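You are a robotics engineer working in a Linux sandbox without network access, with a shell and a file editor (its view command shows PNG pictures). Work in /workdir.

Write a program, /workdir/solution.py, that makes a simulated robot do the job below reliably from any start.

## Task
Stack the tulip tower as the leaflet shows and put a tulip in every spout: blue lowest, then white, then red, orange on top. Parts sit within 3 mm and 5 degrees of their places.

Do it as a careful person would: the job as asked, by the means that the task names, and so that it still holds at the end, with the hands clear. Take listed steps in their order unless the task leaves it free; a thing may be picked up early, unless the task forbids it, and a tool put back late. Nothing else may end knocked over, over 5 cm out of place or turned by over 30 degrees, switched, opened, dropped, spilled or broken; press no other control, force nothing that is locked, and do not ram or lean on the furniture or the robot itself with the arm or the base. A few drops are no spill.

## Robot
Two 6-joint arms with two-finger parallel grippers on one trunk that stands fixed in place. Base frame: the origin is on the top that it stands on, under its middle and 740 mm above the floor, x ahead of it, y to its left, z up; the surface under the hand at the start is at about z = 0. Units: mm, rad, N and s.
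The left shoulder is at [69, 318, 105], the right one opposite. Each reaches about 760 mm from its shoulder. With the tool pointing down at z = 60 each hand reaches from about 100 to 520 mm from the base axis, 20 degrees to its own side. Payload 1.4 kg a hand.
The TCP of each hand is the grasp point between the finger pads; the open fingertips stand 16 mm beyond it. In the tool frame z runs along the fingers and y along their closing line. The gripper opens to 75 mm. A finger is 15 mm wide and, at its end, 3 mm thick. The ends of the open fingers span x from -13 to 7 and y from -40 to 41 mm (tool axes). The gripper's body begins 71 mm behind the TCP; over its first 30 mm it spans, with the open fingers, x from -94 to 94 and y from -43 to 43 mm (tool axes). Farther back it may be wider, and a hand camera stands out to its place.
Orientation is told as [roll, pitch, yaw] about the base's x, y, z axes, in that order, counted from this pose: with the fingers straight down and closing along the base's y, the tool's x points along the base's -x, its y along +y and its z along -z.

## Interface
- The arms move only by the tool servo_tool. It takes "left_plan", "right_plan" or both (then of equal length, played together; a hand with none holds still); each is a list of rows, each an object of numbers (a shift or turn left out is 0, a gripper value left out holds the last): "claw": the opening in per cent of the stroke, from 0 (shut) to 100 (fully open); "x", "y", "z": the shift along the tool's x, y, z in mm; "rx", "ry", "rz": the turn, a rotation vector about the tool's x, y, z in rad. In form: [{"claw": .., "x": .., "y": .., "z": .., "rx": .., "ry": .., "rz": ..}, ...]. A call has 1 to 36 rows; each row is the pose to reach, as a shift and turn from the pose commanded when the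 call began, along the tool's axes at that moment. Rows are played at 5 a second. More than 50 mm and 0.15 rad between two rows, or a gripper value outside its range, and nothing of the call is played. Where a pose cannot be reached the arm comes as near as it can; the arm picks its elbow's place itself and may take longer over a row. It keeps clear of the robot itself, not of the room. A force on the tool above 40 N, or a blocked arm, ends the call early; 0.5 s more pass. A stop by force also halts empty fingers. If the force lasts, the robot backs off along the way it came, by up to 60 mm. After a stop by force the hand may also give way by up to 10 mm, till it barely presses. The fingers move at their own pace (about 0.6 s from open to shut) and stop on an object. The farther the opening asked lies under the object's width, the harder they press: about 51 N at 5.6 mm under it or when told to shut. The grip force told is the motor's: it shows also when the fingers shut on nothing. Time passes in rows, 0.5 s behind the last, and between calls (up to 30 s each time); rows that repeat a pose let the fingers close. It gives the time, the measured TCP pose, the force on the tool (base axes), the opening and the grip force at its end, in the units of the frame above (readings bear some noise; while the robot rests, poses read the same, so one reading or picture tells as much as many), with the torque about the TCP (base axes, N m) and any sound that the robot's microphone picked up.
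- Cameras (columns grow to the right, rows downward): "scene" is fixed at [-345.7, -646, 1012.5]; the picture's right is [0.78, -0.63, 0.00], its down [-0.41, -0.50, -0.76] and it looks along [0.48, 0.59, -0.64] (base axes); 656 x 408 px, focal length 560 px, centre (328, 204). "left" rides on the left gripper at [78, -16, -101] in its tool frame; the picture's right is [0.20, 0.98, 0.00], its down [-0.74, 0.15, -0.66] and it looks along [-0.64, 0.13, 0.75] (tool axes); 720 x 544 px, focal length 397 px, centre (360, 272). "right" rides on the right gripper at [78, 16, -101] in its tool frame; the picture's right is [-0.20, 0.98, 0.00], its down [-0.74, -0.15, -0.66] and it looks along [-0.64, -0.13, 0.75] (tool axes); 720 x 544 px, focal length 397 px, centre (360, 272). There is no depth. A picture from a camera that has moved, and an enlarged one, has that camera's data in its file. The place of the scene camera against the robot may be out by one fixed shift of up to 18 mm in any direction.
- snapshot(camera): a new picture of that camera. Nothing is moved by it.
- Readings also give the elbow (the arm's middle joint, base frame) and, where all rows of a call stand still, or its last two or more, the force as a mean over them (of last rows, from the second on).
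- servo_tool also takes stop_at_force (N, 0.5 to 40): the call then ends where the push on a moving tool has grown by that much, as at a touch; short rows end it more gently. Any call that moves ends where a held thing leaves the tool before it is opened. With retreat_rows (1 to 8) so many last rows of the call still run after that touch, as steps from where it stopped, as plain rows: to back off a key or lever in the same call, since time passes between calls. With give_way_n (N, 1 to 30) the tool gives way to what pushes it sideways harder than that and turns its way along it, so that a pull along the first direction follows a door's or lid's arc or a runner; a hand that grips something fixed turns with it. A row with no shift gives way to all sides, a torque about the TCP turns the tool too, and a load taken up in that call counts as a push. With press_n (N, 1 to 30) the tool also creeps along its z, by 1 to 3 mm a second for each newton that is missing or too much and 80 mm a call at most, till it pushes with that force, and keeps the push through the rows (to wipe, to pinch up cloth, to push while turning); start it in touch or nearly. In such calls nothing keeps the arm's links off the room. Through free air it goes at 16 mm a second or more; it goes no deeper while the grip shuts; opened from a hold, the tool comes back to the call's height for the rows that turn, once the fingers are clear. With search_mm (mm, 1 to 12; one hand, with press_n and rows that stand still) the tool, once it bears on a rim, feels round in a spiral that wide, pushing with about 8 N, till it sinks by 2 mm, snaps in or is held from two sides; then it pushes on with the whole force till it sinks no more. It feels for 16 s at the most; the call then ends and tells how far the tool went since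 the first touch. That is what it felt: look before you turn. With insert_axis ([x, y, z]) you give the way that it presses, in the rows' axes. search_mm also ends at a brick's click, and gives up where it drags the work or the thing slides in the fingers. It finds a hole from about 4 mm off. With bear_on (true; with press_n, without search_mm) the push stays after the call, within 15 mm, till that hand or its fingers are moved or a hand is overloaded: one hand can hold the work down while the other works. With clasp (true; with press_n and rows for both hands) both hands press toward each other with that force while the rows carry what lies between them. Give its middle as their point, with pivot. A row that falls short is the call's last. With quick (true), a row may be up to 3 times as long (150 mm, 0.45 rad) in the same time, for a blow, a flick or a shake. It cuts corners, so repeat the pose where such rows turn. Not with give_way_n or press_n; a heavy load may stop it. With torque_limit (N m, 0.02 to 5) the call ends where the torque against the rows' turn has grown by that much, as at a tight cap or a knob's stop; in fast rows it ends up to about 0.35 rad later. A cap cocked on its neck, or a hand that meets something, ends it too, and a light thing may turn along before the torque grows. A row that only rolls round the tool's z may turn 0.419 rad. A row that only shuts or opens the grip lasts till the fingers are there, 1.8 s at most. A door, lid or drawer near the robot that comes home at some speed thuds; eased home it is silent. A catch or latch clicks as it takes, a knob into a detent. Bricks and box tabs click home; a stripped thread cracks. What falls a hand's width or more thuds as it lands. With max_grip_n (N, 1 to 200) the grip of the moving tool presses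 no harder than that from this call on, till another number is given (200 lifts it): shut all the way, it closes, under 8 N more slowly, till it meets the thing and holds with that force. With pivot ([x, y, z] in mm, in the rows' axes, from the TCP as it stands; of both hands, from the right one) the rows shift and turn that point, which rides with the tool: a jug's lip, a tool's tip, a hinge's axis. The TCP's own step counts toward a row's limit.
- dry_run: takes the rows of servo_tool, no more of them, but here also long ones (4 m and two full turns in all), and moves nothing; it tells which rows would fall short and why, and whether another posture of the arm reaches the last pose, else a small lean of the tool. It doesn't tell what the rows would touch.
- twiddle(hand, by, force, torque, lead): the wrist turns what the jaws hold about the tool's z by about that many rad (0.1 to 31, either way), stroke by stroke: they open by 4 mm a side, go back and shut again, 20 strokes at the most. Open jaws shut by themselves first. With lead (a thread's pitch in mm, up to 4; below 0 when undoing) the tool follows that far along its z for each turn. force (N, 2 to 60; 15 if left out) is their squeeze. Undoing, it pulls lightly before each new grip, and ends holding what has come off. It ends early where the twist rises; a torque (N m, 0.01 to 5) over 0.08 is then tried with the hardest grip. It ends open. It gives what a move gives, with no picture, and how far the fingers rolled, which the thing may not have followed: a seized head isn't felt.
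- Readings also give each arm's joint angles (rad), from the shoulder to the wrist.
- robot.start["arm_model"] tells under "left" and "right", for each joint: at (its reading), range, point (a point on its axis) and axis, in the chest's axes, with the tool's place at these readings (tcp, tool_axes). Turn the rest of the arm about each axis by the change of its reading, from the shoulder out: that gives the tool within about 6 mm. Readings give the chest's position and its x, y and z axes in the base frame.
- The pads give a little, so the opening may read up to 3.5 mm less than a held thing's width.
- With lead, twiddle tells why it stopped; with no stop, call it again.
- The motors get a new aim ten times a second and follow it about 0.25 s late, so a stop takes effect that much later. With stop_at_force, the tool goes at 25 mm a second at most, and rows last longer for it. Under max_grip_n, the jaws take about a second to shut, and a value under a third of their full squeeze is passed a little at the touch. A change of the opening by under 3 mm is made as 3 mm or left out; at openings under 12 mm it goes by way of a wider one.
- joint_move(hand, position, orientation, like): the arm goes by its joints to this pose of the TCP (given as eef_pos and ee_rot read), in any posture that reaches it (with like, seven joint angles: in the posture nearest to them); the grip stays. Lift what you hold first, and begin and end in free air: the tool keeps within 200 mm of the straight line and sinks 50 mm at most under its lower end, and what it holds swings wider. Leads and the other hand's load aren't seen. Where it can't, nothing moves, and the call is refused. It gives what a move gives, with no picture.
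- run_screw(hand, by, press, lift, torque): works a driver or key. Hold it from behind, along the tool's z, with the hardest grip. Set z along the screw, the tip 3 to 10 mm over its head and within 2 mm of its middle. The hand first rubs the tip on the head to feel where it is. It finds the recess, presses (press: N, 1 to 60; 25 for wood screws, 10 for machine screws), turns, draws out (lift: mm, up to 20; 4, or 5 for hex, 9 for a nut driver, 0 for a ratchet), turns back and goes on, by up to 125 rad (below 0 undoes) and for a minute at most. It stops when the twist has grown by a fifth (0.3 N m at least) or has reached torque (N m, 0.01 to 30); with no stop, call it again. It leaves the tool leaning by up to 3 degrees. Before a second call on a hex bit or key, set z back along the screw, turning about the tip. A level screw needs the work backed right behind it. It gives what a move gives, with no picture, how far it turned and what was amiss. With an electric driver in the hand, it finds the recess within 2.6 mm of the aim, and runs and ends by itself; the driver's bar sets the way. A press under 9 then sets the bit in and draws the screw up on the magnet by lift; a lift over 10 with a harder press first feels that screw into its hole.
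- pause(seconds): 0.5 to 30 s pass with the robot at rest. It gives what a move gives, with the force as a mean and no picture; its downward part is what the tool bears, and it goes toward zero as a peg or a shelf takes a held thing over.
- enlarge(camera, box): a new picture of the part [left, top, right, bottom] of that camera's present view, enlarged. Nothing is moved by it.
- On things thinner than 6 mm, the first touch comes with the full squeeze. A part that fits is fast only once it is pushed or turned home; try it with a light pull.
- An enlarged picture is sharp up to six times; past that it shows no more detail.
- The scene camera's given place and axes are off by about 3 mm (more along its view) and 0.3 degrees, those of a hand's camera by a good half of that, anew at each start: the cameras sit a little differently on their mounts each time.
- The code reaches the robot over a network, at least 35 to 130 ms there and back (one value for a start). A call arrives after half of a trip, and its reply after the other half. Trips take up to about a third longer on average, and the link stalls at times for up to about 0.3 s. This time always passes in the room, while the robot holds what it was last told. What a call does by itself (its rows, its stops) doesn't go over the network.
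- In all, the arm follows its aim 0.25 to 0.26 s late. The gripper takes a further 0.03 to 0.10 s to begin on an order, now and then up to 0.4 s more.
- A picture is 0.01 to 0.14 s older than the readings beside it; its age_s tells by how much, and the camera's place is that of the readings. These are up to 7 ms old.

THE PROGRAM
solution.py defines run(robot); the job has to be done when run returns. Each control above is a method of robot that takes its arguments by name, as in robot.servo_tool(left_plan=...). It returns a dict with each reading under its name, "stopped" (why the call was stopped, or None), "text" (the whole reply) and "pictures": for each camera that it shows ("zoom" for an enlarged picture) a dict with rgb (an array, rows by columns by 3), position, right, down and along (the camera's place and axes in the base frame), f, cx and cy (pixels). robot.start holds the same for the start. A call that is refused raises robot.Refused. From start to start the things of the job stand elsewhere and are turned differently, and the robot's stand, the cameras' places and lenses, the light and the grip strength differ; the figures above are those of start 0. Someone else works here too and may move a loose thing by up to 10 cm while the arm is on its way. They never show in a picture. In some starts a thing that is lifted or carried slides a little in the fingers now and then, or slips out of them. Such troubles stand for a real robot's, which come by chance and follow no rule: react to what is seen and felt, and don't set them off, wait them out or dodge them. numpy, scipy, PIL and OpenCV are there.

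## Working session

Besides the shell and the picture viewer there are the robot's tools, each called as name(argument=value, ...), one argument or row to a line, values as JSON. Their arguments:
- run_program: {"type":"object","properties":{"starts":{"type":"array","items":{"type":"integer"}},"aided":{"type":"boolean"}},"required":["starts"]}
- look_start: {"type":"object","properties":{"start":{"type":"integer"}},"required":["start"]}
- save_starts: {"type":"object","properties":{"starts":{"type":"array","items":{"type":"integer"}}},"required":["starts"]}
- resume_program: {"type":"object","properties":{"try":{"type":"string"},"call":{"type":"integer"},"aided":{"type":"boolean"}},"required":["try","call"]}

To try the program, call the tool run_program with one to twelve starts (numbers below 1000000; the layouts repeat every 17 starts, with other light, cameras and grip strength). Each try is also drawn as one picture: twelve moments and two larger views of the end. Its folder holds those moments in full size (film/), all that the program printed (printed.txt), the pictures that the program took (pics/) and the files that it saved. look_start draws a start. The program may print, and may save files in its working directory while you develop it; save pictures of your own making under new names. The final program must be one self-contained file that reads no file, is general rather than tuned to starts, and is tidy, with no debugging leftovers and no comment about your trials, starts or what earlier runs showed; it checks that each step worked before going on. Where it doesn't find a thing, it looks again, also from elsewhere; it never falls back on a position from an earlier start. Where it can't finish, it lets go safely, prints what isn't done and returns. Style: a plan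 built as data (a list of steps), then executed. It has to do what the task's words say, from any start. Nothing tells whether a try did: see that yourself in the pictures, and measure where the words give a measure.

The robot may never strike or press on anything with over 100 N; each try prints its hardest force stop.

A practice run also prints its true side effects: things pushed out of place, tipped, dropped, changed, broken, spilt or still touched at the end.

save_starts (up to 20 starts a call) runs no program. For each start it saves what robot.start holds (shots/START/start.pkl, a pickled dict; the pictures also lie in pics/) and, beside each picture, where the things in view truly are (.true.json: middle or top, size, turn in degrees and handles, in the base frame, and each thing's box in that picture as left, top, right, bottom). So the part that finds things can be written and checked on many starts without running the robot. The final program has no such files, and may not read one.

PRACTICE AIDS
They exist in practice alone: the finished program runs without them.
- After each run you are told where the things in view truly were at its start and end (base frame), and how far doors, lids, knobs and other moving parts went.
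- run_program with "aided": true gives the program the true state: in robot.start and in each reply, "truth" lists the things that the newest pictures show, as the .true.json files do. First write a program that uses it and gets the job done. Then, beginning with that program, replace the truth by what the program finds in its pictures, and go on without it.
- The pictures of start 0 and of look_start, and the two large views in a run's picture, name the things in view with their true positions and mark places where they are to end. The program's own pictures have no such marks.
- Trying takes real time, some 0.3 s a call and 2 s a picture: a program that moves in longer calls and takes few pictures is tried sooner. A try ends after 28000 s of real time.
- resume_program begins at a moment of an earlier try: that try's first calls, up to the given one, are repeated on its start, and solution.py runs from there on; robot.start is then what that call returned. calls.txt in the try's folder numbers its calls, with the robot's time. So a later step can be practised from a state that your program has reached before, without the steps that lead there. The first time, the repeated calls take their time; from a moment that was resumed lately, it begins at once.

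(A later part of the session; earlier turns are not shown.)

```bash
cd /workdir/dev && cat p4_*.py p4b*.py
```

```text
# ---------------------------------------------------------------- vision: fitting shapes to pictures

def ramp(value, low, high):
    return np.clip((value - low) / (high - low), 0, 1)


def spread(shift, turn):
    """A covariance from standard deviations in mm and degrees."""
    return np.diag(np.r_[np.broadcast_to(shift, 3), np.broadcast_to(turn, 3) * DEG] ** 2)


@dataclass(eq=False)
class Body:
    """A pose on a parent. Its doubt is a covariance of steps about the pivot, in the parent's axes."""
    local: np.ndarray
    doubt: np.ndarray = None
    shape: Shape = None
    pivot: np.ndarray = None
    parent: object = None

    @property
    def pose(self):
        return self.local if self.parent is None else self.parent.pose @ self.local

    @property
    def anchor(self):
        return place(self.local, self.shape.middle if self.pivot is None else self.pivot)

    @property
    def centre(self):
        return place(self.pose, self.shape.middle)

    def chain(self):
        """Itself and its parents, as far as they are in doubt."""
        return ([] if self.doubt is None else [self]) + (self.parent.chain() if self.parent else [])

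    def lever(self, points):
        """The shift of each point for a step of this body."""
        base = np.eye(4) if self.parent is None else self.parent.pose
        arms = place(inv(base), points) - self.anchor
        turns = np.cross(np.eye(3), arms[:, None]).transpose(0, 2, 1)
        return base[:3, :3] @ np.concatenate([np.broadcast_to(np.eye(3), turns.shape), turns], 2)


def camera_pose(picture):
    axes = np.array([picture[name] for name in ("right", "down", "along")], float).T
    return frame(picture["position"], rot(rotvec(axes)))


class Lens:
    """How a camera's picture maps the room."""

    def __init__(self, name, picture, camera):
        self.name, self.camera = name, camera
        self.f, self.centre = picture["f"], np.array([picture["cx"], picture["cy"]]) - 0.5
        self.size = np.array(np.shape(picture["rgb"])[1::-1])

    @property
    def pose(self):
        return self.camera.pose

    @property
    def eye(self):
        return self.pose[:3, 3]

    def at(self, pose):
        moved = copy.copy(self)
        moved.camera = Body(pose)
        return moved

    def project(self, points):
        local = (points - self.eye) @ self.pose[:3, :3]
        return local[..., :2] / np.maximum(local[..., 2:], 1) * self.f + self.centre

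    def rays(self, pixels):
        return unit(np.c_[(pixels - self.centre) / self.f, np.ones(len(pixels))] @ self.pose[:3, :3].T)

    def shows(self, pixels, margin=2):
        return np.all((pixels >= margin) & (pixels < self.size - margin), -1)

    def scale(self, points):
        """Pixels to a mm."""
        return self.f / norm(points - self.eye)

    def sees(self, points, solids, depth=0.0):
        """Which points lie in the picture with nothing before them, or nothing nearer than depth."""
        free = solids.cast(self.eye, unit(points - self.eye))[0] > norm(points - self.eye) - depth
        return free & self.shows(self.project(points))


class View(Lens):
    """A picture, and for each pixel how well it fits each paint."""

    def __init__(self, name, picture, camera):
        super().__init__(name, picture, camera)
        self.rgb = np.asarray(picture["rgb"], np.float32)
        red, green, blue = cv2.split(cv2.GaussianBlur(self.rgb, (0, 0), 0.8))
        light = (red + green + blue) / 3 + 12
        cool, leafy = (blue - red) / light, (green - (red + blue) / 2) / light
        self.tones = cv2.merge([np.log(light), cool * 0.9, leafy * 1.2])
        hue = (green - blue) / np.maximum(red - blue, 1)
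        warm = ramp(-cool, 0.5, 0.9)
        paint = [np.ones_like(light)] * 11
        paint[WHITE] = ramp(-abs(cool), -0.5, -0.22) * ramp(light, 45, 85)
        paint[BLUE] = ramp(cool, 0.1, 0.4)
        paint[GREEN] = ramp((green - np.maximum(red, blue)) / light, -0.02, 0.18)
        paint[RED] = warm * ramp(-hue, -0.2, -0.1)
        paint[ORANGE] = ramp(-cool, 0.8, 1.2) * ramp(hue, 0.1, 0.2) * ramp(-hue, -0.62, -0.5)
        paint[YELLOW] = ramp(-cool, 0.8, 1.1) * ramp(hue, 0.55, 0.68)
        paint[BEECH] = ramp(-cool, 0.15, 0.35) * ramp(hue, 0.35, 0.48)
        paint[BLACK] = ramp(-light, -110, -60) * ramp(-abs(cool), -0.45, -0.25)
        paint[PAINTED] = np.maximum(paint[WHITE], 0.7 * paint[BLUE])
        paint[BLOSSOM] = np.max([paint[k] for k in TULIPS], 0)
        self.paint = np.array(paint)

    def paint_at(self, paints, pixels):
        x, y = np.moveaxis(np.clip(np.rint(pixels).astype(int), 0, self.size - 1), -1, 0)
        return self.paint[paints, y, x]

    def agreement(self, edges, pixels, gap):
        """How well the paints on the two sides of pixels (edges by any number) are those expected."""
        step = edges.normals[:, None] * gap
        first, second = edges.paints[:, :1], edges.paints[:, 1:]
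        a, b = self.paint_at(first, pixels - step), self.paint_at(second, pixels + step)
        spill_a = self.paint_at(first, pixels + step) * (first != OTHER)
        spill_b = self.paint_at(second, pixels - step) * (second != OTHER)
        spill = np.where((first == OTHER) | (second == OTHER), spill_a + spill_b, spill_a * spill_b)
        return a * b * (1 - 0.75 * spill) * self.shows(pixels)


class Edges:
    """The edge points of a shape that a view can see, with the paints expected on their two sides."""

    def __init__(self, view, shape, pose, solids, most=500):
        rows = shape.edges(place(inv(pose), view.eye))
        points = place(pose, rows[:, :3])
        tangents, towards, facing = (rows[:, k:k + 3] @ pose[:3, :3].T for k in (3, 6, 9))
        sight, pixels = unit(points - view.eye), view.project(points)
        painted = norm(facing) > 0
        keep = np.flatnonzero(view.shows(pixels, -0.15 * view.size[1]) & (norm(np.cross(sight, tangents)) > 0.25)
                              & (~painted | (np.sum(sight * facing, 1) < -0.25)))
        if len(keep) > 3 * most:
            keep = keep[np.sort(np.argsort(keep * 0.618034 % 1)[:3 * most])]
        points, pixels, painted = points[keep], pixels[keep], painted[keep]
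        normals = unit(view.project(points + 0.1 * tangents[keep]) - pixels)[:, ::-1] * [-1, 1]
        normals[np.sum((view.project(points + 0.1 * towards[keep]) - pixels) * normals, 1) < 0] *= -1
        depth = norm(points - view.eye)
        gap = normals * np.maximum(1.1 * view.f / depth, 0.7)[:, None]
        hit, which = solids.cast(view.eye, view.rays(np.r_[pixels - gap, pixels + gap]))
        hit, which = hit.reshape(2, -1).T - depth[:, None], which.reshape(2, -1).T
        paints = np.where(which < 0, OTHER, solids.paints[which])
        paints[painted] = WHITE, BLUE
        plain = np.where(paints == PAINTED, WHITE, paints)
        alike = plain[:, 0] == plain[:, 1]
        clear = solids.cast(view.eye, unit(points - view.eye), 0.7)[0] > depth - 0.3
        seen = clear & (hit.max(1) > -4) & (hit.min(1) > -9) & (hit.min(1) < 6) & (plain != BLACK).all(1)
        seen = np.flatnonzero(seen)
        seen = seen[np.sort(np.argsort(seen * 0.618034 % 1)[:most])]
        self.rows, self.points, self.pixels, self.normals = keep[seen], points[seen], pixels[seen], normals[seen]
        self.paints, self.weights = paints[seen], np.where(alike, 0.3, 1.0)[seen]
        self.scale = view.f / np.median(depth) if len(depth) else 1.0

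    def pull(self, view):
        """Pixels along each normal for a shift of its point."""
        local = (self.points - view.eye) @ view.pose[:3, :3]
        pull = np.c_[self.normals, -np.sum(self.normals * local[:, :2], 1) / local[:, 2]] * view.f / local[:, 2:]
        return pull @ view.pose[:3, :3].T

    def profile(self, view, reach, step):
        """The evidence for each edge at offsets along its normal."""
        offsets = np.arange(-reach - step, reach + 1.5 * step, step)
        pixels = (self.pixels[:, None] + self.normals[:, None] * offsets[:, None]).astype(np.float32)
        aside = (self.normals[:, None, ::-1] * [1.2, -1.2]).astype(np.float32)
        tones = sum(cv2.remap(view.tones, pixels + k * aside, None, cv2.INTER_LINEAR, borderMode=cv2.BORDER_REPLICATE)
                    for k in (-1, 0, 1)) / 3
        change = norm(tones[:, 2:] - tones[:, :-2]) / min(step, 1.5)
        peak = change / (ndimage.maximum_filter1d(change, 2 * round(1.5 / step) + 1) + 1e-6)
        strength = change ** 2 / (change ** 2 + 0.15 ** 2) * peak ** 6
        gap = max(1.8, step, min(0.7 * self.scale, 3))
        return offsets[1:-1], strength * (0.04 + 0.96 * view.agreement(self, pixels[:, 1:-1], gap))


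def match(view, edges, blur):
    """For each edge: the offset to the picture's edge within about blur pixels, and the trust in it."""
    offsets, evidence = edges.profile(view, 2.5 * blur + 1, max(0.5, blur / 5))
    near = evidence * np.exp(-0.5 * (offsets / blur) ** 2)
    sharp = near ** 2 + 1e-12
    return sharp @ offsets / sharp.sum(1), near.max(1)


def best_shift(view, groups, reach):
    """The shift in the picture, up to reach pixels, that lays the edges best on its paints, and how well."""
    step = max(reach / 14, 1.2)
    line = np.arange(-int(reach / step), int(reach / step) + 1) * step
    grid = np.stack(np.meshgrid(line, line), -1).reshape(-1, 2)
    grid = grid[norm(grid) <= reach]
    score = sum(edges.weights @ view.agreement(edges, edges.pixels[:, None] + grid, 1.2 * step) for edges in groups)
    best = np.argmax(score * (1 - 0.15 * (norm(grid) / reach) ** 2))
    return grid[best], score[best] / (sum(edges.weights.sum() for edges in groups) + 5)


def solids_of(bodies):
    return Solids((body.shape, body.pose) for body in bodies)


class Fit:
    """Moves the doubtful bodies and cameras till the shapes lie on the pictures' edges.

    Sightings are pairs of a view and bodies that are sought in it together, as far off as the doubt allows.
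    Others are bodies that may hide them.
    """

    def __init__(self, sightings, others, blurs=(0, 6, 4, 3, 2, 1.5, 1.5), sigmas=4):
        self.sigmas = sigmas
        sought = [body for _, bodies in sightings for body in bodies]
        free = dict.fromkeys(link for body in sought + [view.camera for view, _ in sightings] for link in body.chain())
        self.slots = {body: slice(6 * k, 6 * k + 6) for k, body in enumerate(free)}
        self.before = {body: (body.local, body.doubt) for body in free}
        self.found = {}
        if not free:
            return
        self.doubt = linalg.block_diag(*[body.doubt for body in free])
        known = np.linalg.inv(self.doubt)
        for blur in blurs:
            normal = known.copy()
            pull = known @ np.concatenate([offset(body.local, self.before[body][0], body.anchor) for body in free])
            solids = solids_of(dict.fromkeys(sought + list(others)))
            for view, bodies in sightings:
                for rows, gaps, weights in self.measure(view, bodies, solids, blur):
                    normal += rows.T @ (rows * weights[:, None])
                    pull += rows.T @ (weights * gaps)
            self.doubt = np.linalg.inv(normal)
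            for body, slot in self.slots.items():
                body.local = nudged(body.local, self.doubt[slot] @ pull, body.anchor)
        for body, slot in self.slots.items():
            body.doubt = self.doubt[slot, slot]

    def measure(self, view, bodies, solids, blur):
        """Rows of the least squares problem; without blur, from a search for all the bodies at once."""
        near = [body for body in bodies
                if view.shows(view.project(body.centre), -body.shape.reach * view.scale(body.centre))]
        most = min(1200 // (len(near) + 2), 360) // (1 if blur else 2)
        groups = {body: Edges(view, body.shape, body.pose, solids, most) for body in near}
        groups = {body: edges for body, edges in groups.items() if len(edges.points)}
        self.found.update({(view, body): (0, 0) for body in bodies})
        if groups and not blur:
            body = max(groups, key=lambda body: len(groups[body].points))
            across = np.eye(3) - np.outer(*[unit(body.centre - view.eye)] * 2)
            doubt = np.linalg.eigvalsh(across @ self.doubt_between(body, view.camera, body.centre) @ across)[-1]
            shift, _ = best_shift(view, groups.values(), min(self.sigmas * (1 + np.sqrt(doubt)), 80) * groups[body].scale)
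        for body, edges in groups.items():
            gaps, trust = match(view, edges, blur) if blur else (edges.normals @ shift, 1.0)
            expected = edges.weights * view.shows(edges.pixels)
            self.found[view, body] = expected.sum(), np.sum(expected * trust)
            rows = (edges.pull(view)[:, None] @ self.relative(body, view.camera, edges.points))[:, 0]
            yield rows, gaps, expected * trust / (2 + (0.5 * edges.scale) ** 2 + ((blur or 8) - 1.5) ** 2)

    def relative(self, body, other, points):
        """The shift of points of one body against another, for steps of all that is fitted."""
        rows = np.zeros((len(points), 3, 6 * len(self.slots)))
        for owner, sign in ((body, 1), (other, -1)):
            for link in owner.chain():
                if link in self.slots:
                    rows[..., self.slots[link]] += sign * link.lever(points)
        return rows

    def doubt_between(self, body, other, point):
        rows = self.relative(body, other, point[None])[0]
        return rows @ self.doubt @ rows.T

    def expected(self, body=None, view=None):
        """How many edges should show, of one body or in one view if given."""
        return sum(n for (v, b), (n, _) in self.found.items() if body in (None, b) and view in (None, v))

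    def share(self, body=None, view=None):
        """The share of those edges that do show."""
        seen = sum(n for (v, b), (_, n) in self.found.items() if body in (None, b) and view in (None, v))
        return seen / (self.expected(body, view) + 5)

    def undo(self):
        for body, (local, doubt) in self.before.items():
            body.local, body.doubt = local, doubt


# ---------------------------------------------------------------- vision: finding things on the table

@dataclass(eq=False)
class Thing(Body):
    """A body of a kind. If it is seated, seat is its proper pose on the parent."""
    kind: Kind = None
    seat: np.ndarray = None
    play: np.ndarray = None

    def loosen(self):
        """Allows for what may have changed since it was last seen."""
        if self.seat is None:
            self.doubt = self.doubt + self.play
        else:
            self.local, self.doubt = self.seat, self.play


def turned(doubt, pose):
    """A doubt in a pose's own axes, told in those of its parent."""
    both = np.kron(np.eye(2), pose[:3, :3])
    return both @ doubt @ both.T


def seated(kind, parent, seat):
    """A thing in a seat of another."""
    play = spread(0.5, (1.8, 1.8, 1)) if kind.is_tulip else spread((0.5, 0.5, 0.3), (0.25, 0.25, 1.2))
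    return Thing(seat, turned(play, seat), kind.shape, 12 * EZ, parent, kind, seat, turned(play, seat))


def table_doubt(thing, shift, turn):
    """The doubt about a thing that rests on the table."""
    upright = abs(thing.local[2, 2]) > 0.99
    doubt = spread((shift, shift, 0.3 if upright else 1.5), (0.1, 0.1, turn) if upright else (2, 2, turn))
    return doubt + spread((0, 0, 2), (0.3, 1.5, 0)) * (thing.shape is LEAFLET.shape)


def standing(kind, pose=np.eye(4), shift=2.0, turn=1.0):
    thing = Thing(pose, shape=kind.shape, kind=kind, play=spread((0.8, 0.8, 0), (0, 0, 0.4)))
    thing.doubt = table_doubt(thing, shift, turn)
    return thing


def whole(group):
    """The kind of the first of some things, with the others on it."""
    root, shape = group[0], Shape()
    if len(group) == 1:
        return copy.copy(root.kind)
    for thing in group:
        shape.add(thing.shape, inv(root.pose) @ thing.pose)
    return Kind(root.kind.name, shape.done(), root.kind.telltales, 1)


def leads(view, kind, spots, known):
    """The spots at which a kind's telltale paints show outside the known bodies, best first and well apart."""
    mask = np.zeros(view.size[::-1], np.uint8)
    for body in known:
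        for corners in body.shape.corners:
            points = place(body.pose, corners)
            if ((points - view.eye) @ view.pose[:3, 2]).min() > 5:
                cv2.fillConvexPoly(mask, cv2.convexHull(np.rint(view.project(points)).astype(np.int32)), 1)
    mask = cv2.dilate(mask, np.ones((5, 5), np.uint8))
    points = spots + EZ * (12 if kind.is_tulip else kind.shape.middle[2])
    points = points[view.shows(view.project(points))]
    pixels, covers = view.project(points), []
    for paint, share in itertools.product(kind.telltales, (0.4, 0.75)):
        half = share * kind.shape.reach * view.scale(points)[:, None]
        (x0, y0), (x1, y1) = (np.clip(np.rint(pixels + way * half), 0, view.size).astype(int).T for way in (-1, 1))
        total = cv2.integral(view.paint[paint] * (1 - mask))
        covers.append((total[y1, x1] - total[y0, x1] - total[y1, x0] + total[y0, x0]) / (4 * half[:, 0] ** 2))
    strength, found = np.exp(np.log(np.maximum(covers, 0.0005)).mean(0)), []
    while len(points) and strength.max() > 0.012 and len(found) < 8:
        found.append(points[strength.argmax()] * (1, 1, 0))
        strength = strength * (norm(points - points[strength.argmax()]) > max(0.8 * kind.shape.reach, 50))
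    return found


def guesses(view, kind, spot, rests):
    """Poses of a kind near a spot, each with how well it lies on the picture's paints."""
    for rest in rests:
        whole = 360 // kind.turns if abs(rest[2, 2]) > 0.99 else 360
        for yaw in np.arange(-30, 31, 10) if kind.shape is LEAFLET.shape else np.arange(0, whole, 15):
            pose = spin(EZ * yaw * DEG) @ rest
            middle = spot + place(pose, kind.shape.middle) * EZ
            pose = shifted(pose, middle - place(pose, kind.shape.middle))
            edges = Edges(view, kind.shape, pose, Solids([(kind.shape, pose)]), 110)
            if len(edges.points):
                shift, score = best_shift(view, [edges], max(42, 0.55 * kind.shape.reach) * edges.scale)
                ray = view.rays(view.project(middle[None]) + shift)[0]
                if ray[2] < -0.1:
                    yield score, shifted(pose, view.eye + ray * (middle - view.eye)[2] / ray[2] - middle)


def recognise(view, kinds, spot, known, fallen):
    """The share of edges that show, the kind and the pose of what fits best near a spot."""
    results, sight = [(0, None, None)], np.r_[unit(spot - view.eye), 0, 0, 0]
    for kind in kinds:
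        options = guesses(view, kind, spot, kind.rests if fallen else kind.rests[:1])
        for _, pose in sorted(options, key=lambda option: -option[0])[:4 if fallen else 3]:
            trial, thing = view.at(view.pose), standing(kind, pose, 0.06 * kind.shape.reach, 8)
            trial.camera.pivot, trial.camera.doubt = np.zeros(3), np.outer(sight, sight) * 12 ** 2 + spread(0.01, 0.001)
            fit = Fit([(trial, [thing])], known, (0, 8, 6, 4, 3, 2, 2))
            results.append((fit.share() * ramp(fit.expected(), 20, 80), kind, thing.pose))
    return max(results, key=lambda result: result[0])
```

```bash
cd /workdir/dev && cat p5*.py p6*.py p7*.py
```

```text
# ---------------------------------------------------------------- the arms' build

SIDES = {"left": 1, "right": -1}
JOINTS = [0, 1, 3, 4, 5, 6]
SHOULDER = np.array([60, 300, 105.0])
UPPER_ARM, FOREARM, WRIST = 264.0, np.array([245, 0, 60.0]), 74.0
LINK_STEPS = np.array([(0, 0, 0), (20, 0, 0), (0, 0, UPPER_ARM), FOREARM, (WRIST, 0, 0), (0, 0, 0)])
LINK_AXES = [2, 1, 1, 1, 2, 0]
TOOL = frame((166.3, 0, -44), rot(EY * np.pi / 2))
JOINT_ZERO = np.array([0, 0, np.pi / 2, 0, np.pi / 2, 0])


def joint_signs(side):
    """From the joint readings to angles about the links' own axes."""
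    return np.array([-side, 1, 1, 1, side, -side])


def link_frames(side, angles):
    """For rows of six angles: the frames of the six links, and that of the tool."""
    angles = np.atleast_2d(angles)
    pose, frames = frame(SHOULDER * [1, side, 1]), []
    for k, axis in enumerate(LINK_AXES):
        i, j = (axis + 1) % 3, (axis + 2) % 3
        step = np.tile(frame(LINK_STEPS[k]), (len(angles), 1, 1))
        step[:, i, i] = step[:, j, j] = np.cos(angles[:, k])
        step[:, j, i], step[:, i, j] = np.sin(angles[:, k]), -np.sin(angles[:, k])
        pose = pose @ step
        frames.append(pose)
    return np.stack(frames + [pose @ TOOL], 1)


def link_angles(side, poses):
    """The elbow-up angles for rows of tool poses; NaN where out of reach."""
    wrist = np.reshape(poses, (-1, 4, 4)) @ inv(TOOL)
    x, y, z = (wrist[:, :3, 3] - SHOULDER * [1, side, 1]).T
    swing = np.arctan2(y, x)
    turn = rot(-swing[:, None] * EZ) @ wrist[:, :3, :3]
    pitch, yaw = np.arctan2(-turn[:, 2, 0], turn[:, 0, 0]), np.arcsin(np.clip(turn[:, 1, 0], -1, 1))
    roll = np.arctan2(-turn[:, 1, 2], turn[:, 1, 1])
    out, up = np.hypot(x, y) - LINK_STEPS[1, 0] - WRIST * np.cos(pitch), z + WRIST * np.sin(pitch)
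    length = norm(FOREARM)
    cos = (out ** 2 + up ** 2 - UPPER_ARM ** 2 - length ** 2) / (2 * UPPER_ARM * length)
    bend = np.arccos(np.where(abs(cos) <= 1, cos, np.nan))
    shoulder = np.arctan2(out, up) - np.arctan2(length * np.sin(bend), UPPER_ARM + length * np.cos(bend))
    elbow = bend + np.arctan2(FOREARM[2], FOREARM[0]) - np.pi / 2
    return np.stack([swing, shoulder, elbow, pitch - shoulder - elbow, yaw, roll], 1)


def plain_shape(boxes=(), rods=()):
    """A dark shape from boxes (low, high) and rods (start, end, radius); the rods are its beads."""
    shape = Shape()
    for low, high in boxes:
        shape.box(low, high, BLACK, bevel=None)
    for start, end, radius in rods:
        length = norm(np.subtract(end, start))
        shape.lathe(along(start, np.subtract(end, start)), [(-0.5 * radius, radius, BLACK),
                                                            (length + 0.5 * radius, radius, BLACK)], outlined=False)
        shape.string(start, end, radius * 1.08)
    return shape


def finger_shape():
    """One finger, its pad at y = 0 and its back toward +y."""
    shape = Shape()
    rows = [(16, -4, 2.5), (-17, -35, 7), (-36, -53, 14.5), (-52, -80, 21), (-56, -94, 21), (-68, -94, 21)]
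    for pair in zip(rows, rows[1:]):
        shape.hull([(x, y, z) for z, back, thick in pair for x in (back, 7) for y in (0, thick)], BLACK)
    heights, backs, thicks = np.array(rows[::-1]).T
    for z in (14, 7, -1, -10, -20, -32, -45, -58):
        back, radius = np.interp(z, heights, backs), np.interp(z, heights, thicks) / 2
        shape.string((back + radius, radius, z), (7 - radius, radius, z), radius, max(2.2 * radius, 8))
    return shape.done()


def hand_shape(side):
    camera = np.array([88, -17 * side, -110])
    shape = plain_shape([((-94, -40, -88), (8, 40, -66)), (camera - (13, 13, 14), camera + (13, 13, 14))],
                        [((-43, 0, -104), (-43, 0, -175), 29), ((-18, -4 * side, -122), (72, -14 * side, -114), 5)])
    for y in (-28, -9, 9, 28):
        shape.string((-82, y, -77), (-4, y, -77), 14, 20)
    shape.string((-80, 0, -98), (-80, 0, -98), 18)
    shape.string(camera, camera, 17)
    return shape.done()


FINGER, MIRRORED = finger_shape(), np.diag([1.0, -1, 1, 1])
HANDS = {side: hand_shape(side) for side in SIDES.values()}
LINKS = {1: plain_shape(rods=[((0, 0, 70), (0, 0, 190), 36), ((0, -22, 264), (0, 22, 264), 38)]).done(),
         2: plain_shape(rods=[((20, 0, 45), (225, 0, 60), 35)]).done(),
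         3: plain_shape(rods=[((0, 0, 0), (45, 0, 10), 36), ((74, 0, 35), (74, 0, 72), 31)]).done()}
PEDESTAL = plain_shape([((-45, -48, -105), (55, 48, 40)), ((-42, -100, -105), (36, 100, -101))]).done()
MAST = plain_shape(rods=[((0, 0, 0), (0, 0, 35), 46), ((-14, 0, 60), (-162, 0, 534), 24),
                         ((-162, 0, 534), (-162, 0, 740), 28)]).done()


def arm_shapes(side, frames, gap):
    """The arm's shapes at their poses, for one row of link frames."""
    tool = frames[6]
    return ([(shape, frames[link]) for link, shape in LINKS.items()] + [(HANDS[side], tool)]
            + [(FINGER, tool @ frame(EY * gap / 2)), (FINGER, tool @ MIRRORED @ frame(EY * gap / 2))])


# ---------------------------------------------------------------- an arm: where it truly is, and how to move it

class Trouble(Exception):
    """Something is not as the step expects it."""


TOOL_DOWN = np.diag([-1.0, 1, -1])
USUAL_ANGLES = np.array([0, 0.3, -0.3, 0.7, 0, 0])
SAFE_ANGLES = np.array([(-2, -2, -1.15, -2, -1.35, -3), (2, 2, 2, 2, 1.35, 3)])
FRICTION_LEAD = np.array([6, 13, 14, 14, 12, 10]) / 1000
JERK = 0.002
GRIP_FORCE = 30
JOINT_SETS = np.array(list(itertools.product((0, 1), repeat=6)))[1:]
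ERROR_SIZES = np.r_[[3 * DEG] * 6, [0.008] * 6, [0.006] * 6, [0.0015] * 6,
                    13, 13, 5, [0.3 * DEG] * 3, [2.5] * 3, [0.2 * DEG] * 3, [1.2] * 3, [0.25 * DEG] * 3]
OFFSETS, GAINS, BOWS, BACKLASH, STAND, WRIST_FIT, LOCAL = (slice(k, k + 6) for k in range(0, 42, 6))


def step_pose(step):
    return frame(step[..., :3], rot(step[..., 3:]))


def pose_step(pose):
    return np.concatenate([pose[..., :3, 3], rotvec(pose[..., :3, :3])], -1)


class Arm:
    """One arm. It learns the errors of its readings from its camera and leads its joints past their friction.

    Motor angles are those that are read and commanded; angles and poses are the true ones.
    """

    def __init__(self, robot, name):
        self.robot, self.name, self.side = robot, name, SIDES[name]
        self.shoulder = SHOULDER * [1, self.side, 1]
        ranges = np.array(robot.start["arm_model"][name]["range"])[JOINTS]
        self.limits = np.sort((ranges.T - JOINT_ZERO) * joint_signs(self.side), 0)
        self.errors, self.doubt = np.zeros(len(ERROR_SIZES)), np.diag(ERROR_SIZES ** 2)
        self.errors[BACKLASH] = -0.0012
        self.way, self.sag, self.slack = np.zeros(6), np.zeros(6), FRICTION_LEAD.copy()
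        self.tool = Body(self.told_pose(robot.start), pivot=np.zeros(3))
        self.camera = Body(inv(self.tool.local) @ camera_pose(robot.start["pictures"][name]), parent=self.tool)
        self.lens = Lens(name, robot.start["pictures"][name], self.camera)
        self.motors = self.aim = link_angles(self.side, self.tool.local)[0]
        self.load, self.sore = None, []
        self.read(robot.start)

    def told_pose(self, reply):
        turn = Rotation.from_euler("xyz", reply[self.name + "_ee_rot"]).as_matrix()
        return frame(reply[self.name + "_eef_pos"], turn @ TOOL_DOWN)

    def bend(self, motors, way, errors):
        out = motors - USUAL_ANGLES
        return errors[..., OFFSETS] + (errors[..., GAINS] + errors[..., BOWS] * out) * out + errors[..., BACKLASH] * way

    def motors_for(self, angles, way=0):
        return angles - self.bend(angles - self.errors[OFFSETS], way, self.errors)

    def frames(self, angles, errors=None):
        errors = self.errors if errors is None else errors
        frames = step_pose(errors[..., STAND])[..., None, :, :] @ link_frames(self.side, angles)
        frames[:, 6] = frames[:, 6] @ step_pose(errors[..., WRIST_FIT] + errors[..., LOCAL])
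        return frames

    def solve(self, poses, margin=0.0):
        """The angles for tool poses; NaN where they are out of reach or within margin of a joint's stop."""
        hand = step_pose(self.errors[WRIST_FIT] + self.errors[LOCAL])
        angles = link_angles(self.side, inv(step_pose(self.errors[STAND])) @ poses @ inv(hand))
        angles[~(self.leeway(angles) > margin)] = np.nan
        return angles

    def leeway(self, angles):
        """How far the nearest stop is; the arm's dead points count as stops."""
        motors = self.motors_for(angles)
        low, high = np.maximum(self.limits[0], SAFE_ANGLES[0]), np.minimum(self.limits[1], SAFE_ANGLES[1])
        pitch = np.cumsum(motors[..., 1:4], -1)
        out = (LINK_STEPS[1, 0] + UPPER_ARM * np.sin(pitch[..., 0]) + FOREARM[0] * np.cos(pitch[..., 1])
               + FOREARM[2] * np.sin(pitch[..., 1]) + WRIST * np.cos(pitch[..., 2]))
        return np.minimum(np.minimum(motors - low, high - motors).min(-1) - 0.02, (out - 55) / 200)

    def read(self, reply):
        motors = link_angles(self.side, self.told_pose(reply))[0]
        keep = np.ones(len(ERROR_SIZES))
        keep[LOCAL] = np.exp(-norm(motors - self.motors) / 0.3)
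        self.errors = self.errors * keep
        self.doubt = self.doubt * np.outer(keep, keep) + np.diag((1 - keep ** 2) * ERROR_SIZES ** 2)
        self.doubt[LOCAL, LOCAL] += spread(0.3, 0.05)
        self.motors, self.gap = motors, reply[self.name + "_finger_gap"]
        self.predict()

    def predict(self):
        tries = self.errors + np.r_[[0 * ERROR_SIZES], np.diag(ERROR_SIZES) * 1e-3]
        angles = self.motors + self.bend(self.motors, self.way, tries)
        frames = self.frames(angles, tries)
        self.angles, self.links, tools = angles[0], frames[0], frames[:, 6]
        steps = np.c_[tools[1:, :3, 3] - tools[0, :3, 3], rotvec(tools[1:, :3, :3] @ tools[0, :3, :3].T)]
        self.effects = steps.T / (ERROR_SIZES * 1e-3)
        self.tool.local, self.tool.doubt = tools[0], self.effects @ self.doubt @ self.effects.T

    def learn(self):
        """Takes over what a fit has found out about the tool's pose."""
        found, expected = self.tool.local, self.effects @ self.doubt @ self.effects.T
        gain = self.doubt @ self.effects.T @ np.linalg.inv(expected)
        self.doubt = self.doubt - gain @ (expected - self.tool.doubt) @ gain.T
        for _ in range(2):
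            self.errors = self.errors + gain @ offset(self.links[6], found, self.links[6, :3, 3])
            self.predict()

    def shapes(self, links=None):
        links = self.links if links is None else links
        return arm_shapes(self.side, links, self.gap)

    def bodies(self):
        back = inv(self.links[6])
        return [Body(back @ pose, shape=shape, parent=self.tool) for shape, pose in self.shapes()]

    @property
    def spare(self):
        """The extra room that the doubt about its place calls for."""
        return min(2 * np.sqrt(np.linalg.eigvalsh(self.tool.doubt[:3, :3])[-1]), 25)

    def take_command(self):
        """Makes the commanded pose known, by a joint move to where the hand is."""
        pose = link_frames(self.side, self.motors)[0, 6]
        self.aim, self.way, self.sag = self.motors, np.zeros(6), np.zeros(6)
        like = np.insert(self.motors * joint_signs(self.side) + JOINT_ZERO, 2, 0)
        turn = Rotation.from_matrix(pose[:3, :3] @ TOOL_DOWN).as_euler("xyz")
        with contextlib.suppress(self.robot.Refused):
            self.robot.joint_move(hand=self.name, position=pose[:3, 3].tolist(), orientation=turn.tolist(),
                                  like=like.tolist())
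        self.read(self.robot.pause(seconds=0.5))

    def rows(self, aims):
        poses = link_frames(self.side, np.r_[[self.aim], aims])[:, 6]
        return [dict(zip(("x", "y", "z", "rx", "ry", "rz"), row)) for row in pose_step(inv(poses[0]) @ poses[1:]).tolist()]

    def allows(self, path):
        """Whether the robot's own controller would let the arm go along a path."""
        aims = self.motors_for(path[np.unique(np.linspace(0, len(path) - 1, 30).astype(int))])
        try:
            return "short" not in self.robot.dry_run(**{self.name + "_plan": self.rows(aims)})["text"]
        except self.robot.Refused:
            return False

    def play(self, aims, opening=None, **options):
        """Plays rows of commanded motor angles, with more put between those that lie too far apart."""
        ends = np.r_[[self.aim], aims]
        poses = link_frames(self.side, ends)[:, 6]
        steps = pose_step(inv(poses[:-1]) @ poses[1:])
        counts = np.maximum(norm(steps[:, :3]) / 46, norm(steps[:, 3:]) / 0.135).astype(int) + 2
        aims = np.concatenate([np.linspace(*pair)[1:] for pair in zip(ends, ends[1:], counts)])
        for first in range(0, len(aims), 36):
            rows = self.rows(aims[first:first + 36])
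            if opening is not None:
                rows = [dict(row, claw=float(np.clip(opening / OPEN_GAP * 100, 0, 100))) for row in rows]
            reply = self.robot.servo_tool(**{self.name + "_plan": rows}, **options)
            self.aim = aims[first:first + 36][-1]
            self.read(reply)
            if reply["stopped"] or "out of reach" in reply["text"] or abs(self.motors - self.aim).max() > 0.08:
                self.take_command()
                raise Trouble(f"the {self.name} arm stopped: {reply['stopped'] or 'it fell short'}")

    def jaws(self, opening):
        if abs(opening - self.gap) > 3:
            self.play(np.array([self.aim] * 2), opening, max_grip_n=GRIP_FORCE)

    def drive(self, path, opening=None, extra=0.0, free=True):
        """Goes through rows of angles with each moving motor ahead by its friction, and ends without that lead."""
        path = np.where(abs(path - self.angles).max(0) > 0.0015, path, self.angles)
        motors, ways, reached, way = [], [], self.angles, np.zeros(6)
        for angles in path:
            going = abs(angles - reached) > 0.001
            way, reached = np.where(going, np.sign(angles - reached), way), np.where(going, angles, reached)
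            self.way = np.where(going, way, self.way)
            motors.append(self.motors_for(reached, self.way))
            ways.append(way)
        aims = [self.motors + 0.6 * ways[0] * self.slack] + list(motors + np.array(ways) * (self.slack + extra))
        far = abs(motors[-1] - self.motors).max() > 0.15
        self.play(np.array(aims + aims[-1:] * 2 + motors[-1:]) + self.sag, opening)
        if free:
            short = np.clip(motors[-1] - self.motors, -0.015, 0.015) * abs(way) + way * extra
            self.sag = self.sag + (0.35 if far else 0.15) * short
            self.slack = np.clip(self.slack + 0.1 * short * way, 0.4 * FRICTION_LEAD, 2 * FRICTION_LEAD)

    def settle(self, pose, point, axis, tolerance):
        """Trims the tool toward a pose with the few joints that help most, as the joints move by jerks.

        What counts is the error at a point, most of all across an axis.
        """
        weights = np.zeros((6, 6))
        weights[:3] = (np.eye(3) - 0.5 * np.outer(axis, axis)) @ self.tool.lever(point[None])[0]
        weights[3:, 3:] = 40 * np.eye(3)
        owed = np.zeros(6)
        for _ in range(8):
            error = weights @ offset(self.tool.pose, pose, self.tool.anchor)
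            if norm(error) < tolerance:
                break
            effects = weights @ self.effects[:, OFFSETS] * JOINT_SETS[:, None]
            changes = np.linalg.pinv(effects) @ error
            left = norm(error - (effects @ changes[..., None])[..., 0]) ** 2
            costs = left + np.sum((JERK * effects) ** 2, (1, 2)) + np.sum((15 * changes) ** 2, 1)
            change, before = changes[costs.argmin()], self.angles
            self.drive((before + change)[None], extra=np.maximum(owed * np.sign(change), 0))
            owed = np.where(abs(self.angles - before) < 0.5 * abs(change), owed + 0.002 * np.sign(change), 0)
        return norm(weights @ offset(self.tool.pose, pose, self.tool.anchor))

    def line(self, start, end, step):
        change = offset(start, end, start[:3, 3])
        count = int(max(norm(change[:3]), 250 * norm(change[3:])) / step) + 1
        return self.solve(np.array([blend(start, end, (k + 1) / count) for k in range(count)]))

    def glide(self, pose, step=5.0, free=True):
        """Moves the tool straight to a pose, step mm a row; free if it will touch nothing."""
        path = self.line(self.tool.pose, pose, step)
        if np.isnan(path).any():
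            raise Trouble(f"the {self.name} arm can't reach")
        self.drive(path, free=free)


# ---------------------------------------------------------------- clearance and paths

LEVERS = np.array([380, 400, 330, 240, 190, 110.0])
WORK_AREA = np.array([(-260, -700, 0), (740, 800, 900)])
ROOM, CRUISE, ARM_GAP = 26.0, 138.0, 25.0


def travel(a, b):
    """About how far the hand's parts go between two sets of angles."""
    return norm((a - b) * LEVERS)


class Space:
    """The clearance of one arm, with its fingers at an opening and perhaps a load, from obstacles and the other arm."""

    def __init__(self, arm, obstacles, opening, load=None, partner=()):
        self.arm, self.solids, self.partner = arm, Solids(obstacles), Solids(partner)
        jaw = frame(EY * opening / 2)
        carried = [(HANDS[arm.side], np.eye(4), 2), (FINGER, jaw, 0), (FINGER, MIRRORED @ jaw, 0)]
        carried += [(*load, 0)] if load else []
        self.beads = {link: shape.beads + (0, 0, 0, 4) for link, shape in LINKS.items()}
        self.beads[1] = self.beads[1][self.beads[1][:, 2] > 180]
        self.beads[6] = np.concatenate([np.c_[place(pose, shape.beads[:, :3]), shape.beads[:, 3] + spare]
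                                        for shape, pose, spare in carried])
        self.radii = np.concatenate([beads[:, 3] for beads in self.beads.values()])

    def points(self, angles, beads=None):
        frames = self.arm.frames(angles)
        return np.concatenate([rows[:, :3] @ frames[:, link, :3, :3].transpose(0, 2, 1) + frames[:, link, None, :3, 3]
                               for link, rows in (beads or self.beads).items()], 1)

    def height(self, angles):
        return (self.points(angles)[..., 2] - self.radii).min(1)

    def clearance(self, angles, most=60.0):
        points = self.points(angles)
        flat, most = points.reshape(-1, 3), np.tile(self.radii + most, len(points))
        gaps = np.minimum(self.solids.distance(flat, most), self.partner.distance(flat, most + ARM_GAP) - ARM_GAP)
        gaps = np.minimum(gaps.reshape(len(points), -1), np.minimum(points - WORK_AREA[0], WORK_AREA[1] - points).min(2))
        upper, hand = self.points(angles, {1: LINKS[1].beads}), points[:, -len(self.beads[6]):]
        own = norm(hand[:, :, None] - upper[:, None]) - self.beads[6][:, 3:] - LINKS[1].beads[:, 3]
        return np.minimum((gaps - self.radii).min(1), own.min((1, 2)))

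    def routes(self, start, goal, rng):
        """Corners of clear paths above all loose things. It asks less near ends that are tight or low."""
        ends, spare = np.array([start, goal]), self.arm.spare
        given, heights = self.clearance(ends), self.height(ends) - 8
        given = np.minimum(0.7 * given, given - 1.5)

        def roomy(rows, room):
            away = travel(rows[:, None], ends)
            high = self.height(rows) >= np.minimum(CRUISE + spare, np.min(heights + 0.2 * away, 1))
            needed = np.minimum(room + spare, np.min(given + 0.15 * away, 1))
            return high & (self.clearance(rows, room + spare + 1) >= needed) & (self.arm.leeway(rows) > -0.02)

        for room, count in ((ROOM, 0), (ROOM, 50), (0.7 * ROOM, 120), (0.4 * ROOM, 250)):
            nodes = start + (goal - start) * rng.choice([0, 0, 0.3, 0.5, 0.7, 1, 1], (count, 1))
            nodes += (rng.normal(size=(count, 6)) + (0, -1, 0, 0, 0, 0)) * rng.uniform(15, 130, (count, 1)) / LEVERS
            nodes = nodes[self.arm.leeway(nodes) > 0.03]
            nodes = np.r_[ends, nodes[roomy(nodes, room)] if len(nodes) else nodes]
            costs, checked = travel(nodes[:, None], nodes) + 60, set()
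            for _ in range(1 + count):
                before = csgraph.dijkstra(costs, indices=1, return_predecessors=True)[1]
                if before[0] < 0:
                    break
                corners = [0]
                while corners[-1] != 1:
                    corners.append(before[corners[-1]])
                for a, b in zip(corners, corners[1:]):
                    if (a, b) not in checked:
                        if not roomy(np.linspace(nodes[a], nodes[b], int(costs[a, b] / 22) + 2), room).all():
                            costs[a, b] = costs[b, a] = 0
                            break
                        checked.add((a, b))
                else:
                    yield nodes[corners]
                    break

    def pace(self, corners):
        """Rows along the corners: slow near them and near obstacles."""
        rows = []
        for start, end in zip(corners, corners[1:]):
            length = travel(start, end)
            marks = np.linspace(0, length, int(length / 25) + 2)
            gaps = self.clearance(np.linspace(start, end, len(marks)))
            done = 0.0
            while done < length:
                ease = 8 + 0.7 * min(done, length - done)
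                done = min(length, done + np.clip(min(ease, 1.2 * np.interp(done + 10, marks, gaps)), 8, 45))
                rows.append(start + (end - start) * done / length)
        return np.array(rows or corners[-1:])


def some_postures(arm, rng, count):
    """Postures by chance, with the hand well above the table."""
    angles = rng.uniform((-1.9, -1.1, -1.1, -0.6, -1, -1), (1.9, 1.0, 1.2, 1.5, 1, 1), (5 * count, 6))
    tools = arm.frames(angles)[:, 6]
    inside = np.all((tools[:, :3, 3] > (40, -640, 170)) & (tools[:, :3, 3] < (600, 740, 520)), 1)
    return angles[inside & (tools[:, 2, 2] < 0.1) & (arm.leeway(angles) > 0.12)]


def facing(arm, rng, target):
    """Postures by chance in which the hand's camera has a target in the free part of its picture."""
    gaze = arm.camera.local[:3, :3] @ rot(EX * 17 * DEG)[:, 2]
    across = unit(np.cross(EY, gaze))
    own = frame(arm.camera.local[:3, 3], np.c_[across, np.cross(gaze, across), gaze])
    bearing, tilt, roll, distance = rng.uniform((-1.5, 0, -1.2, 200), (1.5, 1.9, 1.2, 700), (12000, 4)).T[..., None]
    bearing = bearing + np.arctan2(*(target - arm.shoulder)[1::-1])
    turns = rot(bearing * EZ) @ rot(-tilt * EY) @ TOOL_DOWN @ rot(roll * EZ)
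    angles = arm.solve(frame(target - distance * turns[:, :, 2], turns) @ inv(own), 0.08)
    return angles[(abs(angles[:, 4:]) < (1.15, 1.4)).all(1)]
```

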